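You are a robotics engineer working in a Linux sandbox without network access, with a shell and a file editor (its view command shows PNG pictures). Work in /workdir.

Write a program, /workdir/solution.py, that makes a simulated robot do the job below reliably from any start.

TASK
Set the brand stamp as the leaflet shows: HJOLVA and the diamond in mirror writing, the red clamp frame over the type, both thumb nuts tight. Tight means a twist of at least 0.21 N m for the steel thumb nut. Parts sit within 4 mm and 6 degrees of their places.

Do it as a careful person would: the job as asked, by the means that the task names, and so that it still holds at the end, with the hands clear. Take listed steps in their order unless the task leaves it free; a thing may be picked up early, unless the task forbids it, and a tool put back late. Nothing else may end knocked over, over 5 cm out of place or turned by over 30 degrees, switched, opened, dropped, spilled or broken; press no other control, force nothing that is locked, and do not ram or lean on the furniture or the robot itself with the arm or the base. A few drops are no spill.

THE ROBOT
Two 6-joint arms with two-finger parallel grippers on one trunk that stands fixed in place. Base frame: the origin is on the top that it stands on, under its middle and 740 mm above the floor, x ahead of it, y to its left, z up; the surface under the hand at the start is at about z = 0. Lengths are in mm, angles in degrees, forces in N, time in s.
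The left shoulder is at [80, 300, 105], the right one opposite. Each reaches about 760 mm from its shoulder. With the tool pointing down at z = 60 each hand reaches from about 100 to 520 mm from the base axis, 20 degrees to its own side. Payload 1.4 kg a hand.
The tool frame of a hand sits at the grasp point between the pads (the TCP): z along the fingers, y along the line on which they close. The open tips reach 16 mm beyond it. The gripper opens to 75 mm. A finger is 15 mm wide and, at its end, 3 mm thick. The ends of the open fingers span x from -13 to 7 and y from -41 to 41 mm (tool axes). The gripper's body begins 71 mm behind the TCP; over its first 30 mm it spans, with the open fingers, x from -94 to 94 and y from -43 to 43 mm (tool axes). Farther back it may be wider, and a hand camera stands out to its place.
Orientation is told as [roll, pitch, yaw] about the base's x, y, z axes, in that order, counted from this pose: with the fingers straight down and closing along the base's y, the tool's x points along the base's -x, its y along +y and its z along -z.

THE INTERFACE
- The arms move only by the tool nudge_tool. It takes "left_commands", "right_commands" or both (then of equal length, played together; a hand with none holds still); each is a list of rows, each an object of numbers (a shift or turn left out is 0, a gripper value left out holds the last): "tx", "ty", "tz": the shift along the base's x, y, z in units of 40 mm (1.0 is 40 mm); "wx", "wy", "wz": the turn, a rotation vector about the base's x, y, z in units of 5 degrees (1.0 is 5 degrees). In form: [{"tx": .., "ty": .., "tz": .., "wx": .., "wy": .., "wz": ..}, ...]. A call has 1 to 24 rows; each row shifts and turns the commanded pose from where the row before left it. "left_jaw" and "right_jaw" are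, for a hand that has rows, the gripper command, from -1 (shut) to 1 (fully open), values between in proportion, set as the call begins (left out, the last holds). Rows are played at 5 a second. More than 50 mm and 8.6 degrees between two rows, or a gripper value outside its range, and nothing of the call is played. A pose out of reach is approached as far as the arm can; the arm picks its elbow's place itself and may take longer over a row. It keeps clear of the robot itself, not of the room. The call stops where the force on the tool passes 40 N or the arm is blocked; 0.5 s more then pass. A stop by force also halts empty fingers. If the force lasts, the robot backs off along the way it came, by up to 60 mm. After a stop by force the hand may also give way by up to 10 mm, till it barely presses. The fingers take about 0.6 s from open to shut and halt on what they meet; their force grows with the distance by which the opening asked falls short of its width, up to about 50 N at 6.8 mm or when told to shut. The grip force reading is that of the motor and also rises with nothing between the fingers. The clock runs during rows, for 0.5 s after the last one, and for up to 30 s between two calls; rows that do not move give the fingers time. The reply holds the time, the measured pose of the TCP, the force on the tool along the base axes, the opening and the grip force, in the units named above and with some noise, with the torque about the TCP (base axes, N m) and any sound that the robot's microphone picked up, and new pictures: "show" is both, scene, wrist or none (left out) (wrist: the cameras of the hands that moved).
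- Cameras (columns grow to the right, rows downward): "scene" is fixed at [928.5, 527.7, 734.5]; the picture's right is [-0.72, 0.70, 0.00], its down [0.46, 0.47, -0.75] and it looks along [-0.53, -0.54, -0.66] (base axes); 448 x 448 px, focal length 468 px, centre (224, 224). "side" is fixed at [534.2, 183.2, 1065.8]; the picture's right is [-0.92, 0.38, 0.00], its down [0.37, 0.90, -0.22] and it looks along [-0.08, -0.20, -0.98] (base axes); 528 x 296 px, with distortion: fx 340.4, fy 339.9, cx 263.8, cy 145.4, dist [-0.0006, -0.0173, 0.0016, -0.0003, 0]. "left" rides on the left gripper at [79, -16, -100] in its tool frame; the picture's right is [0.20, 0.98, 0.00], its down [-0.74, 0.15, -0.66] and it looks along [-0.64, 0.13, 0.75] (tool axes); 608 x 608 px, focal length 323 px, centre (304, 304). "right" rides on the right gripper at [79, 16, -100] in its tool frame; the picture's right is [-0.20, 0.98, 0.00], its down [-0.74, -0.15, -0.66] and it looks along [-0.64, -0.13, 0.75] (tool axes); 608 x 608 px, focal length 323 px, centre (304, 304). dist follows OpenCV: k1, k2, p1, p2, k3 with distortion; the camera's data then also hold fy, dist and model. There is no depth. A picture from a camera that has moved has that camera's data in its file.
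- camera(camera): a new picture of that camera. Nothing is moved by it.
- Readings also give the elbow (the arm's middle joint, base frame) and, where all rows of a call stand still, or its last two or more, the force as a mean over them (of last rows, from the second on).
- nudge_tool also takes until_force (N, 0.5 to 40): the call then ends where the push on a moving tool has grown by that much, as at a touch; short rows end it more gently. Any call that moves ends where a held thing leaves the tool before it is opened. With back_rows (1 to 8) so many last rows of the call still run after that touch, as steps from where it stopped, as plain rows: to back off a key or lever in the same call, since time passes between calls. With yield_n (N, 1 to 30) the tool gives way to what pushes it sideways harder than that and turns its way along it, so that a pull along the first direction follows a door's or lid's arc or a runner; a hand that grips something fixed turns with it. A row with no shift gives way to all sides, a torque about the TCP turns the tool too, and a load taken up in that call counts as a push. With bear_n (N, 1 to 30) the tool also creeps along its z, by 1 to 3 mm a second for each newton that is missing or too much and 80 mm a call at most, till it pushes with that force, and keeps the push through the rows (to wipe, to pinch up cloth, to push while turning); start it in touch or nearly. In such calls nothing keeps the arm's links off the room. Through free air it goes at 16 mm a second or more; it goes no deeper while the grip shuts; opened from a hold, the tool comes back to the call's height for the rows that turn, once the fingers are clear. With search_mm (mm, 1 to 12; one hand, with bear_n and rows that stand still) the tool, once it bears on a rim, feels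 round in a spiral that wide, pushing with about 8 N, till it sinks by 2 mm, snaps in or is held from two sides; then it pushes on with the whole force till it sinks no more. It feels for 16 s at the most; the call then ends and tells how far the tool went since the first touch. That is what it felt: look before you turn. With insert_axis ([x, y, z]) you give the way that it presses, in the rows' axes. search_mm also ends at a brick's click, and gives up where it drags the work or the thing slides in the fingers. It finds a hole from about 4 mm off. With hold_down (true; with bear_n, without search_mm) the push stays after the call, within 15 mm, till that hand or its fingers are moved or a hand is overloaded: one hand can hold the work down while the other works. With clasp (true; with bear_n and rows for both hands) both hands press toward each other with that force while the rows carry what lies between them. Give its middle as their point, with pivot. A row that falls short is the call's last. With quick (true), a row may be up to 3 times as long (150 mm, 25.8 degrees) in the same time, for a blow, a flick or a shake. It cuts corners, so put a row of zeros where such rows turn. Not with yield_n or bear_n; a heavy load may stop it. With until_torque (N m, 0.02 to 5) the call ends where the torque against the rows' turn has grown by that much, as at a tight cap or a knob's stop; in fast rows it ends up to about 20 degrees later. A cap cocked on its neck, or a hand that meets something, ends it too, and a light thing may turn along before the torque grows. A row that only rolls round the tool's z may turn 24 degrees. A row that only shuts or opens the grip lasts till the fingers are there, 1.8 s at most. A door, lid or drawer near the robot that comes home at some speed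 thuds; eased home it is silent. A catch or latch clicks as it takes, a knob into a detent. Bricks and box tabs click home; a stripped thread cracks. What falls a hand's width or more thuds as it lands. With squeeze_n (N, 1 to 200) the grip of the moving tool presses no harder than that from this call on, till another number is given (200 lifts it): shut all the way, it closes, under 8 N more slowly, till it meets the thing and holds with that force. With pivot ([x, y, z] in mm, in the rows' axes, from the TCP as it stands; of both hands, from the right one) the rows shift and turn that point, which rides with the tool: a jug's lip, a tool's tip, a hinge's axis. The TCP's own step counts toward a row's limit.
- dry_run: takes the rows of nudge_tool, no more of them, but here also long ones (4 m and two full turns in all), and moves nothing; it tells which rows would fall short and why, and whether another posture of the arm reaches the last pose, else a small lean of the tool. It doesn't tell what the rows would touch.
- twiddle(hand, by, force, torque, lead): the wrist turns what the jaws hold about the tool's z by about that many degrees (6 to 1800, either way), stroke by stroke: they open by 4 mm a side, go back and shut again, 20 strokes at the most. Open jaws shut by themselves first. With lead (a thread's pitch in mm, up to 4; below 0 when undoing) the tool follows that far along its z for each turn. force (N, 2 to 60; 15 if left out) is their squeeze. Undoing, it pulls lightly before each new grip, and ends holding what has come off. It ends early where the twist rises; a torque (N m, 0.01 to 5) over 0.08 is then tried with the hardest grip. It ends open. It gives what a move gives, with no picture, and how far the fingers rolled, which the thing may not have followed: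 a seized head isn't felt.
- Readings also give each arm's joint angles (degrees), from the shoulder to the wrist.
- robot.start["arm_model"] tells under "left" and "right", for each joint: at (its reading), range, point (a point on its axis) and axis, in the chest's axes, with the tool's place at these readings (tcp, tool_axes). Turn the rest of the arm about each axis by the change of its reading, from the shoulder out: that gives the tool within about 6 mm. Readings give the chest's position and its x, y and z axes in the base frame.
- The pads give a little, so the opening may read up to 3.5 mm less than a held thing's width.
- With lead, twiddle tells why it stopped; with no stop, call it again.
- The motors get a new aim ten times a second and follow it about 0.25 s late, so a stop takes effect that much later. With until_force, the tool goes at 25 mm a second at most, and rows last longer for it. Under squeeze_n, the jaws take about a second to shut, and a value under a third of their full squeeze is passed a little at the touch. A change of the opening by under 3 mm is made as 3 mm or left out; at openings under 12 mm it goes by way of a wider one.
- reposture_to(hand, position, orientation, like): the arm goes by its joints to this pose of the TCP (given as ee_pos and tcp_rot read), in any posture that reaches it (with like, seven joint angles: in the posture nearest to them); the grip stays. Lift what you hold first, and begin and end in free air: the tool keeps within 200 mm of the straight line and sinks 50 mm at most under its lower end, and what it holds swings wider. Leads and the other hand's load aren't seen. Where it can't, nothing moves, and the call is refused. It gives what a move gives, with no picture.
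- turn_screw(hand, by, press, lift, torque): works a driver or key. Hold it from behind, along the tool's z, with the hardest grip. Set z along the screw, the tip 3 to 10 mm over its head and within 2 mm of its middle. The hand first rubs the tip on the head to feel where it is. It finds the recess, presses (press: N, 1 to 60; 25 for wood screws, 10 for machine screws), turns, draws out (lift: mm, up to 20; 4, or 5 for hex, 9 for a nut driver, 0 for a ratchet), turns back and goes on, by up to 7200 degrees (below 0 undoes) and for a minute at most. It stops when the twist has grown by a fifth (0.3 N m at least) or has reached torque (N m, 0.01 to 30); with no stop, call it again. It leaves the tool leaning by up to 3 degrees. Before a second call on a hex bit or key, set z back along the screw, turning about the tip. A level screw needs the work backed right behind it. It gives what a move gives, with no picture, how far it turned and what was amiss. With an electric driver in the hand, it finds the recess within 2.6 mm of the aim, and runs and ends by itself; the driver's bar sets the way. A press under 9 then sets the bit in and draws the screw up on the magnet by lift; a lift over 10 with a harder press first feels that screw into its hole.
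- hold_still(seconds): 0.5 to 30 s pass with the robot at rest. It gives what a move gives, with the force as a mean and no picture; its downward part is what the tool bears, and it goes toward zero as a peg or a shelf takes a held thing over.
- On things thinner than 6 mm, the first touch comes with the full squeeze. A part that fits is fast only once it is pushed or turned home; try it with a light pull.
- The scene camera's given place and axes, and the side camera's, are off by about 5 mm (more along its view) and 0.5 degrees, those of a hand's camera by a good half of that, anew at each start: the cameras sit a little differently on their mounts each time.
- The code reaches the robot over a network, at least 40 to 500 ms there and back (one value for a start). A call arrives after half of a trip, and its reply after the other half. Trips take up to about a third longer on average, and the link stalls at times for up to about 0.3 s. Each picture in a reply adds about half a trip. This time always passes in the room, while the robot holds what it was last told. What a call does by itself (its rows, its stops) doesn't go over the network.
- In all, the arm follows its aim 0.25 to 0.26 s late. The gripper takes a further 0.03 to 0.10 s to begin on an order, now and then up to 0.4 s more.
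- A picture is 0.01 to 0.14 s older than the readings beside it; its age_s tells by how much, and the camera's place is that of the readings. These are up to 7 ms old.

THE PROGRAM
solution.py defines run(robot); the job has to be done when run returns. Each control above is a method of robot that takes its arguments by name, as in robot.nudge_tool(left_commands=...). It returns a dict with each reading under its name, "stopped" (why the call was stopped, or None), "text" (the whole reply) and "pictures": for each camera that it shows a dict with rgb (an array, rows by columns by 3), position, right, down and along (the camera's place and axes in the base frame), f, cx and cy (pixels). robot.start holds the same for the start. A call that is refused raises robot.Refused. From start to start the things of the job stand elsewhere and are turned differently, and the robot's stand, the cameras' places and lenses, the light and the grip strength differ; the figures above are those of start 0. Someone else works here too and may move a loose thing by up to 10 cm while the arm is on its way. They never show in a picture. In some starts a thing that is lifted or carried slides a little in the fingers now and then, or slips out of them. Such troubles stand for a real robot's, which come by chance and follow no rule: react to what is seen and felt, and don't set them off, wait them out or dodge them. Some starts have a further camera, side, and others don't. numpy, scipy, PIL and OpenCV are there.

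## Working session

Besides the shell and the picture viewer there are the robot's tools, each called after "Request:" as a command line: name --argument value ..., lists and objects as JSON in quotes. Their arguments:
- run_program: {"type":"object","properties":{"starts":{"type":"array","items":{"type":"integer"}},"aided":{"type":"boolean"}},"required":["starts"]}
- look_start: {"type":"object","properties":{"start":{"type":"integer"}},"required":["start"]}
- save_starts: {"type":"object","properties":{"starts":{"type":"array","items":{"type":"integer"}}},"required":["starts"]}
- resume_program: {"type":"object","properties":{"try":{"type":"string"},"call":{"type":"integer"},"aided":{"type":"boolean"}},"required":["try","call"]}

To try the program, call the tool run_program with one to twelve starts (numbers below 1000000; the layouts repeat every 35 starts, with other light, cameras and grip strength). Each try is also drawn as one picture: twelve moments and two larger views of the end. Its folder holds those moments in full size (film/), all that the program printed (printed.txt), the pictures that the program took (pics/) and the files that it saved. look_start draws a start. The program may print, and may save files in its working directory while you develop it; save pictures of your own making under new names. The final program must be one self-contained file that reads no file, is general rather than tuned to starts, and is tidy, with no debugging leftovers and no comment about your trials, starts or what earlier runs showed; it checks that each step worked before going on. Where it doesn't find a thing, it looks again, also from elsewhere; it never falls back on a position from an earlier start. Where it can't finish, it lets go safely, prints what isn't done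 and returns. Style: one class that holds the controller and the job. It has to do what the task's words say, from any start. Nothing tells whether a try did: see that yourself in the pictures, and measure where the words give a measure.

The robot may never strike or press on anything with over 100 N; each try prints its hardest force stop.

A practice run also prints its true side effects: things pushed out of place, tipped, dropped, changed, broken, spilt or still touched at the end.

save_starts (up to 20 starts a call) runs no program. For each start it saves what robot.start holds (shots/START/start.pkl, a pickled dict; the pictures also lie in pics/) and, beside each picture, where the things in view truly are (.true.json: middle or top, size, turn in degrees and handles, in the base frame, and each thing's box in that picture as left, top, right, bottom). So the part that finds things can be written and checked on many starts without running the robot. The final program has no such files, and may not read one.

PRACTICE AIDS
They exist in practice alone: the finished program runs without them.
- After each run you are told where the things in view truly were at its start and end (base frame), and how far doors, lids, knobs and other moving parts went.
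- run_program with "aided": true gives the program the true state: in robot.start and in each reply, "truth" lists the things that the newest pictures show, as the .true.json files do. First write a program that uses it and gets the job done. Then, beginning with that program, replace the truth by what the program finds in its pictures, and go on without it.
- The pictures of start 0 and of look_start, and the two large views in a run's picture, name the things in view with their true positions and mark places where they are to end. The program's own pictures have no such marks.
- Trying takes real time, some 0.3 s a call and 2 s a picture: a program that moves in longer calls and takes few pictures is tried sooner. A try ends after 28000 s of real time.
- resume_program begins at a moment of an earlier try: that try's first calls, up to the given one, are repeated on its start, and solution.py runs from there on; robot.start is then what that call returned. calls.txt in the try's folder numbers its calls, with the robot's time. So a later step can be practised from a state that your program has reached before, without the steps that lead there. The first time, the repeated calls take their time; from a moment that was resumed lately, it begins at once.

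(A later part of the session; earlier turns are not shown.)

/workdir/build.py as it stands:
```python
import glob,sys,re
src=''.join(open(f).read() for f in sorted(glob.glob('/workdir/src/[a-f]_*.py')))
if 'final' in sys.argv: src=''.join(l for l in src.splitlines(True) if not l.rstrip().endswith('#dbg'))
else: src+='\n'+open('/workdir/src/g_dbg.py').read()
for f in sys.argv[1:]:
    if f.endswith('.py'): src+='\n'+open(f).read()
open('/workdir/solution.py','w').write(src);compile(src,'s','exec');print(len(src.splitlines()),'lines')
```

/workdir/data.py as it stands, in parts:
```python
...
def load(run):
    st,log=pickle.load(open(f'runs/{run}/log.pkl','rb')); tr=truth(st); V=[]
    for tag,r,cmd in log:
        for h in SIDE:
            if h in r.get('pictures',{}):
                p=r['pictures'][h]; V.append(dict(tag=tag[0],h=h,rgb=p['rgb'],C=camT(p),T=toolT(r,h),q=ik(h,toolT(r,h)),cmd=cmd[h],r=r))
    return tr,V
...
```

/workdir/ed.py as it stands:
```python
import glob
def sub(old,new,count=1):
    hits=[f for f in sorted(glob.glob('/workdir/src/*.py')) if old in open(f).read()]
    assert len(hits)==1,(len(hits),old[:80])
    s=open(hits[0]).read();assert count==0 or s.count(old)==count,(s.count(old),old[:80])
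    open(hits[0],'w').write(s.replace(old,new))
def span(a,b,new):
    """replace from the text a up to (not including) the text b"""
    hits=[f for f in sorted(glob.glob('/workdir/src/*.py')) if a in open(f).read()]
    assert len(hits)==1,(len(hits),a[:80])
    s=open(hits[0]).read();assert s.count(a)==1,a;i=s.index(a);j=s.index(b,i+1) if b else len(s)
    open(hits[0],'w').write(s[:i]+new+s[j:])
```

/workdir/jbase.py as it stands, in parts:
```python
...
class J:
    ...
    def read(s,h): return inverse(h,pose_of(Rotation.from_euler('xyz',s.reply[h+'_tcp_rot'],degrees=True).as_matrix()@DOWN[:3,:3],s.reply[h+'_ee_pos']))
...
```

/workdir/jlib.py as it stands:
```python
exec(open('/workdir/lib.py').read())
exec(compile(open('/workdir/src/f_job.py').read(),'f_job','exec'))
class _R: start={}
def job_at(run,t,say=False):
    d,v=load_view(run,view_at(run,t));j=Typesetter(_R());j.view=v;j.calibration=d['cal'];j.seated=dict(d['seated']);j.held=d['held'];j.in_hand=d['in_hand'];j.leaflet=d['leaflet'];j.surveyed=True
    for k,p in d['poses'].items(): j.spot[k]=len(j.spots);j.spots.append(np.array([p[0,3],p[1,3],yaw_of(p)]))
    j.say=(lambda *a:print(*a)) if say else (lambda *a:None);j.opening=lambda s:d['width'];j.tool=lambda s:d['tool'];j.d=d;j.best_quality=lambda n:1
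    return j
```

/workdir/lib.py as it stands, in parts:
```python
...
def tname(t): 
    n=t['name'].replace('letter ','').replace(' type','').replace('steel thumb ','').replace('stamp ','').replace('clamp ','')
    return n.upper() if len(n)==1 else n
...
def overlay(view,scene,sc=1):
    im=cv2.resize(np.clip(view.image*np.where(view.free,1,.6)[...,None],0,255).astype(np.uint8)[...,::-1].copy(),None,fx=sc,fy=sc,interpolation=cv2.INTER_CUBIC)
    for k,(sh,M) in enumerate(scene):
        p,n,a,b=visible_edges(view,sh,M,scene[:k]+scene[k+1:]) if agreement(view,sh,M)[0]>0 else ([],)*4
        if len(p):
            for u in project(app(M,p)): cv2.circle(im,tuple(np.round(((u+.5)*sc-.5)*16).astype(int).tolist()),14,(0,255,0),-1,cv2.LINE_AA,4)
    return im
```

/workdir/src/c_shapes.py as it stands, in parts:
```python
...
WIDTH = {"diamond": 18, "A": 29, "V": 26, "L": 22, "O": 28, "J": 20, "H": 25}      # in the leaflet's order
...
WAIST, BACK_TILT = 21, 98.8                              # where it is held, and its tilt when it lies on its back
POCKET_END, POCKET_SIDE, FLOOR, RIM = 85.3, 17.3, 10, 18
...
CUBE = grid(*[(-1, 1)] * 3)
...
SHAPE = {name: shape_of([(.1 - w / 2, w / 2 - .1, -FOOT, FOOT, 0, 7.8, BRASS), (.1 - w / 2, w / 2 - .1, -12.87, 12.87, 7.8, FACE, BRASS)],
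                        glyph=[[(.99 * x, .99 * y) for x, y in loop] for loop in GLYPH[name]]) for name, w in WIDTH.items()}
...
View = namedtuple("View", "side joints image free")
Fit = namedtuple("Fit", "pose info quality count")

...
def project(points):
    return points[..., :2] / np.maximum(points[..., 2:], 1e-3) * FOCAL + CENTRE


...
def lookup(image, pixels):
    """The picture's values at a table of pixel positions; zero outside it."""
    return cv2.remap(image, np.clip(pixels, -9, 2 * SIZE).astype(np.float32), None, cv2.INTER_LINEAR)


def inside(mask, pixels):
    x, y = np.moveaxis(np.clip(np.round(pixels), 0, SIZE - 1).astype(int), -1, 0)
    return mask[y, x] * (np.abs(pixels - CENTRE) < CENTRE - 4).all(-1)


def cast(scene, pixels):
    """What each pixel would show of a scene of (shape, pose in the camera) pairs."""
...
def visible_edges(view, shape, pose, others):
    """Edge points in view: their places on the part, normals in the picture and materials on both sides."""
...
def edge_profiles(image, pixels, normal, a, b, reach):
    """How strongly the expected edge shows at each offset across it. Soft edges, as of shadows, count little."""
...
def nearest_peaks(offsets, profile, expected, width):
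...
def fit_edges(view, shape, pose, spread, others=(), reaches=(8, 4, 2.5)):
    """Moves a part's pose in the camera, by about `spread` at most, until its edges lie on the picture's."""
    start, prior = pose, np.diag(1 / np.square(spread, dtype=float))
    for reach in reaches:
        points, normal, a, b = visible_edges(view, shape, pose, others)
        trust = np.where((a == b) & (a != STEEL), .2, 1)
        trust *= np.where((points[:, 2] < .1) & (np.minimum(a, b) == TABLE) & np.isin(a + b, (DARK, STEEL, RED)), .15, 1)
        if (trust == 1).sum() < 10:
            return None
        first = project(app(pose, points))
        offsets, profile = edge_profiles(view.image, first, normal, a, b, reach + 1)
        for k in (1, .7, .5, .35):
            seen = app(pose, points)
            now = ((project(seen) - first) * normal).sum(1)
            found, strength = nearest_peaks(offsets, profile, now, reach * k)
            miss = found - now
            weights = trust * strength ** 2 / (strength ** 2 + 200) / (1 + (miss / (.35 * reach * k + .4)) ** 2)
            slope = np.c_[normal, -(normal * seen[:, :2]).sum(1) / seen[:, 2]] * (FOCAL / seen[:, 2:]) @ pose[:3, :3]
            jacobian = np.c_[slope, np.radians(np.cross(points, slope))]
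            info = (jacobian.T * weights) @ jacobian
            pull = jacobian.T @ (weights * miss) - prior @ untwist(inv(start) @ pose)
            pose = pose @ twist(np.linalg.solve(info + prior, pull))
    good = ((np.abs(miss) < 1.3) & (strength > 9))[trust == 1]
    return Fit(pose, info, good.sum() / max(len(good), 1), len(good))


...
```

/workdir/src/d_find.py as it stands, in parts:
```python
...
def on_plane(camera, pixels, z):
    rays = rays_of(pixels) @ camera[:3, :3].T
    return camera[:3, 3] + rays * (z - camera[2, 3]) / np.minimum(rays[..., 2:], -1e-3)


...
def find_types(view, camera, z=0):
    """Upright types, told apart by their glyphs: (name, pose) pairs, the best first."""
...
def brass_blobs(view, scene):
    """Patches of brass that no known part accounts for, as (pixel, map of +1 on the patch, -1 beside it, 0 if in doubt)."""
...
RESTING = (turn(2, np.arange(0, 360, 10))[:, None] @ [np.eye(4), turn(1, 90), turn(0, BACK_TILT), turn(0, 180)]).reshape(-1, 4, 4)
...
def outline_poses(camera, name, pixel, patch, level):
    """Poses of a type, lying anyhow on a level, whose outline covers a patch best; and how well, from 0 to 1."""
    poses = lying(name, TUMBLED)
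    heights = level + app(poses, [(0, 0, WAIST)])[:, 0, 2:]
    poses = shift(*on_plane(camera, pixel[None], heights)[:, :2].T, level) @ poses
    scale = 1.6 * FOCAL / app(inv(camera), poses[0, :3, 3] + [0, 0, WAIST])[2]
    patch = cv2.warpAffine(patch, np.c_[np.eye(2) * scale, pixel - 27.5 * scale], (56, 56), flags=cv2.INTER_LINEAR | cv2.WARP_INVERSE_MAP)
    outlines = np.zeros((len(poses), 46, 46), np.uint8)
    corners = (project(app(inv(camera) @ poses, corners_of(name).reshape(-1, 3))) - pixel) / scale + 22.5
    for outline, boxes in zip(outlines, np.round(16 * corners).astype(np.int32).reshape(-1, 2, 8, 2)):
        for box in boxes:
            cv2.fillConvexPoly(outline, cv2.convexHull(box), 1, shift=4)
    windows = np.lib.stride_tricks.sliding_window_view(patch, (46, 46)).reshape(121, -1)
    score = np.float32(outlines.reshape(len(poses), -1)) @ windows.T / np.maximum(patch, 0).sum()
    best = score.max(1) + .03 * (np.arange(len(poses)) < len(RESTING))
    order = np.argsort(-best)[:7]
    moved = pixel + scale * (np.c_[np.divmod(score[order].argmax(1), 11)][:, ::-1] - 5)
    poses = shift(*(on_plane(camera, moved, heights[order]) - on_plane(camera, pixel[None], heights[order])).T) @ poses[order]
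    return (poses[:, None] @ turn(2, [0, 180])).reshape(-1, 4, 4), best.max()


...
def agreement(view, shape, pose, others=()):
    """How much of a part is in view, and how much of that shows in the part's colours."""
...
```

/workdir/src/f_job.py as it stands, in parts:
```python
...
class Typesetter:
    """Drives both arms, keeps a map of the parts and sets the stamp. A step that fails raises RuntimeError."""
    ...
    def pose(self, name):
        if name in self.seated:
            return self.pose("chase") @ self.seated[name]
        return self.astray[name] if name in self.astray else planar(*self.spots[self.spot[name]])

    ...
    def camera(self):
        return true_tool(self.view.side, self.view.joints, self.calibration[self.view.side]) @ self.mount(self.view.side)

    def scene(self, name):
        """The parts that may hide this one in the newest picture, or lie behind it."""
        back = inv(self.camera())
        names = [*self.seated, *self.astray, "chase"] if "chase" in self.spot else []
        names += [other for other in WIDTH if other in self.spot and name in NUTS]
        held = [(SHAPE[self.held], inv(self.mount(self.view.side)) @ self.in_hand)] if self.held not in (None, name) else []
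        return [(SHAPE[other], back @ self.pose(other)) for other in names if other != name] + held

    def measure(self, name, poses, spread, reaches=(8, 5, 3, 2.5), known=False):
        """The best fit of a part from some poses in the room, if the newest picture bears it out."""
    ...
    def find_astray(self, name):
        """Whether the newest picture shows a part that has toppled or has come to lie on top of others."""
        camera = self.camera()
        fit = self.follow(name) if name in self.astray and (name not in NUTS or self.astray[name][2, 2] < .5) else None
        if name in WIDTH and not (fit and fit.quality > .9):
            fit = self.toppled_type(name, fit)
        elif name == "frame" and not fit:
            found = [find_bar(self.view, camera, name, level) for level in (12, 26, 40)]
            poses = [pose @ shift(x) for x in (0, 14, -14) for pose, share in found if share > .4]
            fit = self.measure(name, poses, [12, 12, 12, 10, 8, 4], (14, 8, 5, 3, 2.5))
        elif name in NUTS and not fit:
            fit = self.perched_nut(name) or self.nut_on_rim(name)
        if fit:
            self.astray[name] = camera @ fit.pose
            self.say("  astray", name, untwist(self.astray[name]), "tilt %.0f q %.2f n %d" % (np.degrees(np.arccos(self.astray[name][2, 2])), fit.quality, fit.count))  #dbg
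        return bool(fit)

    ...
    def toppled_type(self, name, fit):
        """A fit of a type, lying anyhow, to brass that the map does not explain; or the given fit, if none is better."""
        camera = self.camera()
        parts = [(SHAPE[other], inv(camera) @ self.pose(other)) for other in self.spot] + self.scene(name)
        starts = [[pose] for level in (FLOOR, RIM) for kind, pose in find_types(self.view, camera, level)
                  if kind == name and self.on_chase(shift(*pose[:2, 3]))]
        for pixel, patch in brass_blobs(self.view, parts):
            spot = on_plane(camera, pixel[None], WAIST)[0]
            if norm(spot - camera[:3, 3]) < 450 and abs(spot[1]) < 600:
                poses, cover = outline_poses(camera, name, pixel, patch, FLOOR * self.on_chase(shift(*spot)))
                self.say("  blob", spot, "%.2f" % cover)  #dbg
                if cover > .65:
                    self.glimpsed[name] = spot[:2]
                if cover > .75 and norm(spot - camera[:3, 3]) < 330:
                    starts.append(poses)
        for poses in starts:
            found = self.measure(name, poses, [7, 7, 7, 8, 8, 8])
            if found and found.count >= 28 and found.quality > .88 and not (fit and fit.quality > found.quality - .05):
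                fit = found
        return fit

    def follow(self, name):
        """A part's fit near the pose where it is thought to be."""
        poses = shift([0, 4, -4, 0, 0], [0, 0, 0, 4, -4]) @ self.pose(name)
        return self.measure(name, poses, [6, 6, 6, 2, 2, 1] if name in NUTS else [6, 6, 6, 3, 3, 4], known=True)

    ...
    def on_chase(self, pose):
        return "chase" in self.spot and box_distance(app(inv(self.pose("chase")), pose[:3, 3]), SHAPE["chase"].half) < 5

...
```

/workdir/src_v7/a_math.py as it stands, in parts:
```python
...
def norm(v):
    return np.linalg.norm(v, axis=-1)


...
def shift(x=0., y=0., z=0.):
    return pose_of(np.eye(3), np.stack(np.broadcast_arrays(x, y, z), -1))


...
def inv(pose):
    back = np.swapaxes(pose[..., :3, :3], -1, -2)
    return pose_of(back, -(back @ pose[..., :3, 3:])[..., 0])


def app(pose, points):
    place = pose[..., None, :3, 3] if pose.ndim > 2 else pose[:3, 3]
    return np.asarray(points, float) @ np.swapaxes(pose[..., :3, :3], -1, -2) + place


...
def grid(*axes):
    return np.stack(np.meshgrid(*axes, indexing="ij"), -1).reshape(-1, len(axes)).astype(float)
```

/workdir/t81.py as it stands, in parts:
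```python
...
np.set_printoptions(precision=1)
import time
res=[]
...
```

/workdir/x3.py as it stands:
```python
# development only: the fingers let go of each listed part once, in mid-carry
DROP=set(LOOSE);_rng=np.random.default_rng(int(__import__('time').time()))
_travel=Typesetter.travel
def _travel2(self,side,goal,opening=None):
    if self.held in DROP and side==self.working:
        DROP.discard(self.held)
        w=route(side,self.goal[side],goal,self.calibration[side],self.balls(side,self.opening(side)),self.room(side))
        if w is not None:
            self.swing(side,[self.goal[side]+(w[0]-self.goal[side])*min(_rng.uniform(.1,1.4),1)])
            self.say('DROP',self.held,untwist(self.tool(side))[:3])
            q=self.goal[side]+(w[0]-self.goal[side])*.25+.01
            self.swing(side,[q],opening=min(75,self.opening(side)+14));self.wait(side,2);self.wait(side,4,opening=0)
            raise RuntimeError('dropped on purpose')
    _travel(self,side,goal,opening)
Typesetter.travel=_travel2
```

```bash
cd /workdir && export OMP_NUM_THREADS=1 OPENBLAS_NUM_THREADS=1 && sed 's/^import time/import time\ndef brassy(image):\n    warm, red, light = tints(image)\n    return np.maximum(ramp(warm, .1, .18), ramp(warm, .025, .06) * ramp(light, 150, 165)) * ramp(-red, -.2, -.1)/' t81.py > t81o.py && python3 t81o.py > o2.txt; tail -1 o2.txt; paste o1.txt o2.txt | awk '($8=="nan")!=($18=="nan") {print $1,$2,$3,$4,$6,"new",$8,$10,"old",$18,$20}' | head -70; echo; awk '$10>20 && $10!="nan"' o1.txt
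```

```text
647 found 0.60 good 0.56
021_start2 295 V 90 292 new 0.8 0 old nan nan
021_start2 338 V 90 198 new 0.8 0 old nan nan
021_start3 745 J 99 299 new 4.6 0 old nan nan
021_start3 759 J 99 250 new 3.6 1 old nan nan
021_start3 771 J 99 194 new 2.5 1 old nan nan
021_start3 812 J 99 257 new 3.9 0 old nan nan
024_start16 287 A 99 233 new 2.0 1 old nan nan
024_start16 462 V 90 311 new 2.9 1 old nan nan
024_start16 471 V 90 228 new 2.0 0 old nan nan
024_start16 479 V 90 230 new 2.0 0 old nan nan
024_start16 526 V 90 190 new 0.6 1 old nan nan
024_start16 535 V 90 161 new 0.9 2 old nan nan
024_start16 883 O 90 273 new 3.1 0 old nan nan
024_start19 468 L 90 201 new 2.3 3 old nan nan
024_start19 473 L 90 166 new 1.9 6 old nan nan
024_start19 729 O 99 256 new 2.3 2 old nan nan
024_start19 1084 H 90 199 new 2.0 2 old nan nan
024_start19 1088 H 90 165 new 2.3 1 old nan nan
024_start30 182 diamond 90 288 new 1.9 0 old nan nan
024_start30 203 diamond 90 186 new 1.4 0 old nan nan
024_start30 222 diamond 90 296 new 2.1 0 old nan nan
024_start30 229 diamond 90 239 new 1.7 1 old nan nan
024_start30 236 diamond 90 246 new 1.8 0 old nan nan
024_start30 280 diamond 90 239 new 2.3 10 old nan nan
024_start30 825 V 90 183 new 2.2 0 old nan nan
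024_start30 846 V 90 283 new nan nan old 2.4 2
024_start30 854 V 90 184 new 3.2 0 old nan nan
024_start30 1116 V 90 250 new 3.2 0 old nan nan
024_start30 1129 V 90 195 new 1.3 84 old nan nan
024_start30 1133 V 90 162 new 2.2 7 old nan nan
024_start30 1169 V 90 222 new 1.4 3 old nan nan
024_start31 502 V 99 251 new 2.9 1 old nan nan
024_start31 521 V 99 160 new 1.5 1 old nan nan
024_start31 582 V 99 190 new 1.7 0 old nan nan
024_start33 855 J 90 248 new 3.2 0 old nan nan
024_start33 866 J 90 199 new 2.0 7 old nan nan
024_start33 869 J 90 172 new 1.7 1 old nan nan
025_start12 280 A 85 264 new nan nan old 3.4 0
025_start12 288 A 85 183 new 5.7 87 old nan nan
025_start12 296 A 85 164 new nan nan old 5.7 91
025_start12 324 A 99 257 new 2.4 1 old nan nan
025_start12 336 A 99 186 new 2.7 0 old nan nan
025_start12 815 O 90 184 new 3.0 1 old nan nan
025_start12 829 O 90 187 new 3.2 1 old nan nan
025_start12 836 O 90 158 new 3.0 0 old nan nan
025_start12 877 O 90 192 new 1.5 5 old nan nan
025_start12 881 O 90 162 new 3.7 3 old nan nan
025_start16 206 diamond 99 224 new 0.7 79 old nan nan
025_start16 220 diamond 99 232 new 2.2 0 old nan nan
025_start16 228 diamond 99 275 new 3.3 1 old nan nan
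025_start16 441 A 79 251 new nan nan old 2.8 1
025_start16 843 O 90 181 new 1.0 0 old nan nan
025_start16 903 O 90 230 new 1.6 1 old nan nan
025_start16 915 O 90 190 new 0.9 0 old nan nan
025_start16 924 O 90 160 new nan nan old 1.7 3
025_start30 317 A 90 307 new 3.7 1 old nan nan
025_start30 325 A 90 248 new 3.5 0 old nan nan
025_start30 331 A 90 294 new 2.9 0 old nan nan
025_start30 339 A 90 258 new nan nan old 2.5 0
025_start30 441 A 90 220 new 1.8 4 old nan nan
025_start30 480 A 90 220 new 0.9 0 old nan nan
025_start30 517 A 90 220 new 1.5 1 old nan nan
025_start30 523 A 90 199 new 2.7 5 old nan nan
025_start30 555 A 90 220 new 1.4 4 old nan nan
025_start30 561 A 90 201 new 1.3 1 old nan nan
025_start30 636 A 90 219 new 0.9 0 old nan nan
025_start30 1010 L 90 244 new 2.9 1 old nan nan
025_start30 1316 J 90 241 new 3.4 0 old nan nan
025_start30 1323 J 90 234 new 3.6 0 old nan nan
025_start30 1340 J 90 185 new nan nan old 3.0 1

022_start24 646 H 99 d 245 err 4.9 tilt 74
022_start24 653 H 99 d 191 err 4.4 tilt 65
022_start24 740 H 99 d 266 err 5.2 tilt 71
024_start30 1129 V 90 d 195 err 1.3 tilt 84
024_start31 543 V 99 d 191 err 5.7 tilt 75
024_start31 577 V 99 d 250 err 4.9 tilt 66
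024_start31 586 V 99 d 161 err 4.7 tilt 72
024_start31 663 V 99 d 203 err 2.4 tilt 76
025_start12 288 A 85 d 183 err 5.7 tilt 87
025_start16 206 diamond 99 d 224 err 0.7 tilt 79
025_start33 336 V 99 d 190 err 5.5 tilt 78
025_start33 808 J 99 d 198 err 2.3 tilt 77
025_start9 807 L 99 d 203 err 1.3 tilt 76
028_start48 459 A 94 d 232 err 2.4 tilt 79
028_start48 530 A 98 d 269 err 1.7 tilt 79
028_start48 994 O 99 d 238 err 1.8 tilt 76
028_start49 262 A 99 d 193 err 5.1 tilt 68
028_start49 269 A 99 d 161 err 4.8 tilt 71
028_start65 1316 A 99 d 183 err 4.1 tilt 74
028_start65 1370 A 99 d 162 err 8.3 tilt 76
028_start68 363 A 99 d 235 err 6.6 tilt 71
028_start68 405 A 99 d 196 err 4.9 tilt 72
028_start68 440 A 99 d 241 err 4.3 tilt 67
028_start68 1780 H 99 d 186 err 4.2 tilt 78
```

```bash
cd /workdir && export OMP_NUM_THREADS=1 OPENBLAS_NUM_THREADS=1 && rm -f v/a.png; cat > t82.py <<'E'
exec(open('/workdir/jlib.py').read())
np.set_printoptions(precision=1)
ims=[]
for l in [l.split() for l in open('o1.txt') if 'err' in l and 'nan' not in l and float(l.split()[-1])>20][::2]:
    run,t,n=l[0],float(l[1]),l[2];j=job_at(run,t+.5);j.spot.pop(n,None);j.seated.pop(n,None)
    log=[];m=j.measure
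    def meas(*a,**k):
        r=m(*a,**k);log.append(r and (round(r.quality,2),r.count));return r
    j.measure=meas
    if not j.find_astray(n): continue
    P=inv(j.camera())@j.astray[n];u=project(app(P,[0,0,18])).astype(int);print(run,t,n,np.degrees(np.arccos(j.astray[n][2,2])).round(),log)
    o=np.pad(overlay(j.view,[(SHAPE[n],P)],2),((140,140),(140,140),(0,0)));ims.append(o[2*u[1]:2*u[1]+280,2*u[0]:2*u[0]+280])
while len(ims)%4: ims.append(ims[0]*0)
cv2.imwrite('v/a.png',np.vstack([np.hstack(ims[i:i+4]) for i in range(0,len(ims),4)]))
E
python3 t82.py
```

```text
022_start24 646.0 H 173.0 [(np.float64(0.89), 36)]
022_start24 740.0 H 170.0 [(np.float64(0.96), 50)]
024_start31 543.0 V 174.0 [(np.float64(0.96), 75)]
024_start31 586.0 V 171.0 [(np.float64(0.93), 90)]
025_start12 288.0 A 172.0 [(np.float64(0.93), 41)]
025_start33 336.0 V 177.0 [(np.float64(0.91), 74)]
025_start9 807.0 L 175.0 [(np.float64(1.0), 48), None]
028_start48 530.0 A 177.0 [(np.float64(0.89), 35)]
028_start49 262.0 A 167.0 [(np.float64(0.91), 74)]
028_start65 1316.0 A 173.0 [(np.float64(0.96), 80)]
028_start68 363.0 A 170.0 [(np.float64(0.95), 60)]
028_start68 440.0 A 166.0 [(np.float64(1.0), 60)]
```

View /workdir/v/a.png

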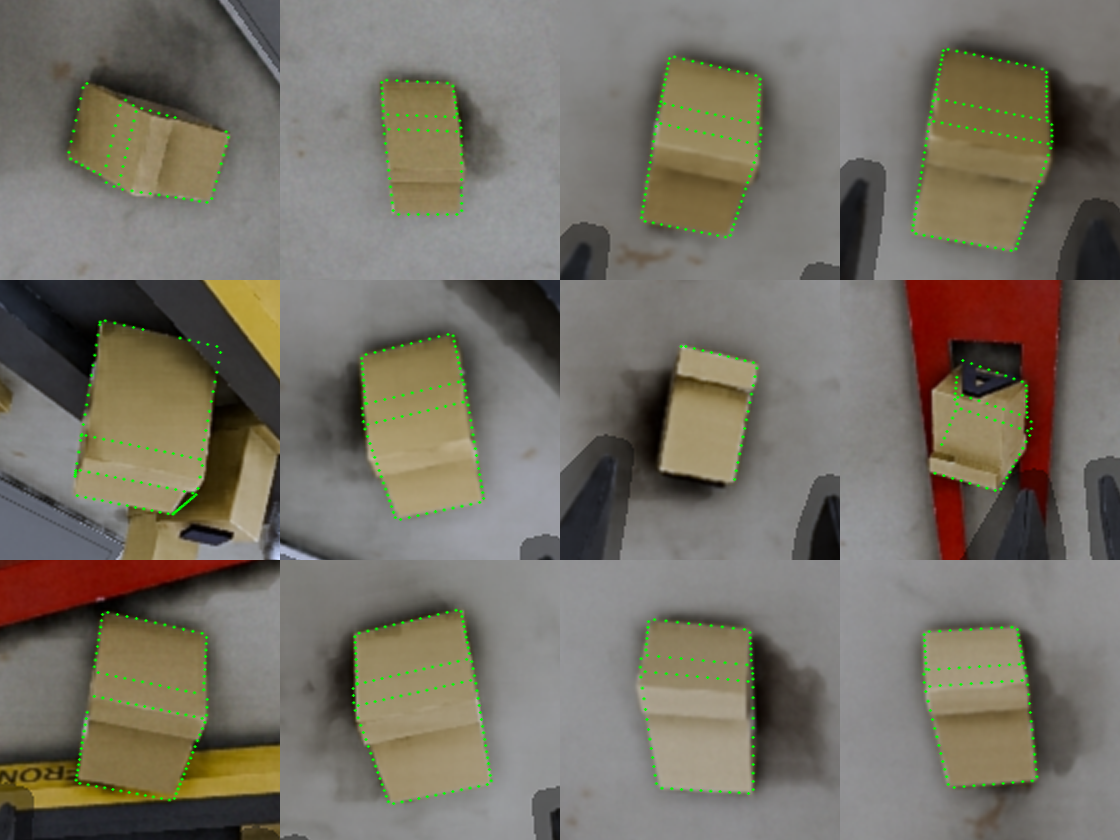

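```bash
cd /workdir && export OMP_NUM_THREADS=1 OPENBLAS_NUM_THREADS=1 && cat > t83.py <<'E'
# candidates of the toppled-type finder, with several scores
exec(open('/workdir/jlib.py').read())
out=[]
L=[l.split() for l in open('o1.txt') if 'err' in l][int(sys.argv[1])::2]
for l in L:
    run,t,n=l[0],float(l[1]),l[2];j=job_at(run,t+.5);j.spot.pop(n,None);j.seated.pop(n,None)
    T=[x for x in j.d['truth'] if tname(x)==n]
    if not T: continue
    T=T[0];cam=j.camera();v=j.view;C=[]
    def meas(name,poses,spread,*a,**k):
        for i,p in enumerate(poses):
            f=Typesetter.measure(j,name,[p],spread,*a,**k)
            if not f: continue
            others=j.scene(name);P=cam@f.pose;sh=SHAPE[name]
            cs=project(app(f.pose,sh.middle+sh.half*CUBE));px=grid(*np.linspace(cs.min(0),cs.max(0),45).T)
            z,m,fa=cast([(sh,f.pose)],px);show=(z<1e5)&inside(v.free,px)&(cast(others,px)[0]>z-1)
            col=lookup(v.image,px[None])[0].mean(1)[show];lab=(m*4+fa)[show]
            res=np.concatenate([col[lab==k]-np.median(col[lab==k]) for k in np.unique(lab)])
            pts,nrm,a_,b_=visible_edges(v,sh,f.pose,others);inner=(a_==b_)
            cr=np.nan
            if inner.sum()>3:
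                off,pr=edge_profiles(v.image,project(app(f.pose,pts[inner])),nrm[inner],a_[inner],b_[inner],3.5)
                fo,st=nearest_peaks(off,pr,np.zeros(inner.sum()),1.5);cr=((abs(fo)<1.5)&(st>6)).mean()
            low=app(P,sh.lines.reshape(-1,3))[:,2].min()
            C.append(dict(i=i,q=f.quality,n=f.count,mad=np.abs(res).mean(),cr=cr,ni=inner.sum(),tilt=np.degrees(np.arccos(P[2,2])),up=P[2,:3],low=low,ag=agreement(v,sh,f.pose,others)[1],
                 e=norm(app(P,[0,0,18])-T['centre'])))
    j.measure=meas;j.toppled_type(n,None);out.append((run,t,n,T['tilt'],C))
pickle.dump(out,open('cand%s.pkl'%sys.argv[1],'wb'))
E
(python3 t83.py 0 & python3 t83.py 1; wait); ls -la cand*.pkl
```

```text
-rw-r--r-- 1 agent agent 472499 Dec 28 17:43 cand0.pkl
-rw-r--r-- 1 agent agent 465252 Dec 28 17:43 cand1.pkl
```

```bash
cd /workdir && cat > t84.py <<'E'
import pickle,numpy as np
D=pickle.load(open('cand0.pkl','rb'))+pickle.load(open('cand1.pkl','rb'))
def ev(name,score,ok):
    g=b=0
    for run,t,n,tilt,C in D:
        C=[c for c in C if ok(c)]
        if not C: continue
        c=max(C,key=score);good=abs(c['tilt']-tilt)<12 and c['e']<8;g+=good;b+=not good
    print('%-40s good %d bad %d of %d'%(name,g,b,len(D)))
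ok=lambda c:c['q']>.88 and c['n']>=28
cr=lambda c:.5 if np.isnan(c['cr']) else c['cr']
ev('q',lambda c:c['q'],ok)
ev('first',lambda c:-c['i'],ok)
for w in (.1,.2,.4): ev('q+cr %g'%w,lambda c:c['q']+w*cr(c),ok)
for w in (.01,.02,.05): ev('q-mad %g'%w,lambda c:c['q']-w*c['mad'],ok)
for w in (.01,.02,.04): ev('q-mad+cr %g'%w,lambda c:c['q']-w*c['mad']+.2*cr(c),ok)
for q in (.8,.84,.88):
  for m in (.3,.4,.5,.6): ev('q>%g cr>%g'%(q,m),lambda c:c['q']-.02*c['mad']+.2*cr(c),lambda c:c['q']>q and c['n']>=28 and cr(c)>m)
A=[(abs(c['tilt']-d[3])<12 and c['e']<8,c['q'],c['mad'],cr(c)) for d in D for c in d[4] if ok(c)];A=np.array(A,float)
for k in (1,0): print(k,(A[:,0]==k).sum(),np.percentile(A[A[:,0]==k,1:],[5,25,50,75,95],axis=0).T.round(2))
E
python3 t84.py
```

```text
q                                        good 490 bad 34 of 647
first                                    good 488 bad 36 of 647
q+cr 0.1                                 good 499 bad 25 of 647
q+cr 0.2                                 good 499 bad 25 of 647
q+cr 0.4                                 good 496 bad 28 of 647
q-mad 0.01                               good 496 bad 28 of 647
q-mad 0.02                               good 495 bad 29 of 647
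q-mad 0.05                               good 494 bad 30 of 647
q-mad+cr 0.01                            good 499 bad 25 of 647
q-mad+cr 0.02                            good 500 bad 24 of 647
q-mad+cr 0.04                            good 499 bad 25 of 647
q>0.8 cr>0.3                             good 508 bad 24 of 647
q>0.8 cr>0.4                             good 507 bad 22 of 647
q>0.8 cr>0.5                             good 491 bad 22 of 647
q>0.8 cr>0.6                             good 487 bad 17 of 647
q>0.84 cr>0.3                            good 505 bad 21 of 647
q>0.84 cr>0.4                            good 504 bad 21 of 647
q>0.84 cr>0.5                            good 487 bad 22 of 647
q>0.84 cr>0.6                            good 484 bad 17 of 647
q>0.88 cr>0.3                            good 500 bad 17 of 647
q>0.88 cr>0.4                            good 499 bad 17 of 647
q>0.88 cr>0.5                            good 482 bad 18 of 647
q>0.88 cr>0.6                            good 479 bad 14 of 647
1 2249 [[ 0.9   0.96  0.99  1.    1.  ]
 [ 5.25  6.84  8.35 10.55 14.6 ]
 [ 0.5   0.87  0.96  1.    1.  ]]
0 438 [[ 0.89  0.91  0.93  0.96  1.  ]
 [ 4.96  8.04 11.25 17.93 30.58]
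 [ 0.07  0.33  0.5   0.62  0.96]]
```

```bash
cd /workdir && export OMP_NUM_THREADS=1 OPENBLAS_NUM_THREADS=1 && cat > p23.py <<'E'
from ed import *
sub('Fit = namedtuple("Fit", "pose info quality count")','Fit = namedtuple("Fit", "pose info quality count creases")      # quality and creases: the shares of outline and inner edges found')
sub("""    return Fit(pose, info, good.sum() / max(len(good), 1), len(good))
""","""    creases = ((np.abs(miss) < 1.5) & (strength > 6))[a == b]
    return Fit(pose, info, good.sum() / max(len(good), 1), len(good), (creases.sum() + 2) / (len(creases) + 3))


def merit(fit):
    \"\"\"A type has much the same outline in several poses, which only its inner edges tell apart.\"\"\"
    return fit.quality - .25 * (1 - fit.creases) if fit else 0
""")
sub("if name in WIDTH and not (fit and fit.quality > .9):","if name in WIDTH and merit(fit) < .88:")
span("        starts = [[pose] for level in (FLOOR, RIM)","    def follow(",'''        starts = [pose for level in (FLOOR, RIM) for kind, pose in find_types(self.view, camera, level)
                  if kind == name and self.on_chase(shift(*pose[:2, 3]))]
        for pixel, patch in brass_blobs(self.view, parts):
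            spot = on_plane(camera, pixel[None], WAIST)[0]
            if norm(spot - camera[:3, 3]) < 450 and abs(spot[1]) < 600:
                poses, cover = outline_poses(camera, name, pixel, patch, FLOOR * self.on_chase(shift(*spot)))
                self.say("  blob", spot, "%.2f" % cover)  #dbg
                if cover > .65:
                    self.glimpsed[name] = spot[:2]
                if cover > .75 and norm(spot - camera[:3, 3]) < 330:
                    starts += [*poses]
        fits = [self.measure(name, [pose], [7, 7, 7, 8, 8, 8]) for pose in starts]
        best = max((found for found in fits if found and found.count >= 28 and found.creases > .33), key=merit, default=None)
        return best if merit(best) > max(merit(fit) + .05, .81) else fit

''')
sub("""    order = np.argsort(-best)[:7]
""","""    order = np.union1d(np.argsort(-best)[:6], best[:len(RESTING)].reshape(-1, 4).argmax(0) * 4 + np.arange(4))
""")
E
python3 p23.py; cp o1.txt o2.txt; sed -i 's/^for run in sorted(glob.glob(.runs\/0\[2-9\]\*_\*.)):/for run in sorted(glob.glob("runs\/02[0-8]_*"))[int(__import__("os").environ.get("H",0))::2]:/' t81.py; (H=0 python3 t81.py > oa.txt & H=1 python3 t81.py > ob.txt; wait); tail -qn1 oa.txt ob.txt; cat oa.txt ob.txt > o1.txt;  awk '($10>12 || $8>8) && $10!="nan"' o1.txt
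```

```text
335 found 0.78 good 0.76
312 found 0.82 good 0.78
024_start30 1129 V 90 d 195 err 1.6 tilt 84
028_start48 459 A 94 d 232 err 2.4 tilt 79
028_start48 478 A 94 d 300 err 10.2 tilt 1
028_start65 154 diamond 81 d 234 err 1.5 tilt 13
028_start65 434 A 99 d 162 err 7.3 tilt 75
028_start65 1370 A 99 d 162 err 8.3 tilt 76
021_start2 332 V 90 d 164 err 4.6 tilt 89
022_start24 640 H 99 d 319 err 3.9 tilt 71
022_start24 751 H 99 d 203 err 2.2 tilt 68
024_start16 264 A 99 d 299 err 6.1 tilt 73
025_start12 288 A 85 d 183 err 5.8 tilt 87
025_start12 292 A 85 d 192 err 4.2 tilt 92
025_start12 296 A 85 d 164 err 5.7 tilt 91
025_start12 1833 A 90 d 255 err 5.0 tilt 85
025_start12 1835 A 90 d 255 err 4.9 tilt 85
028_start46 92 diamond 90 d 235 err 11.4 tilt 24
028_start49 262 A 99 d 193 err 5.3 tilt 67
028_start68 1024 L 76 d 290 err 4.2 tilt 19
```

```bash
cd /workdir && cp -r src src_v8 && python3 build.py x3.py
```

```text
2464 lines
```

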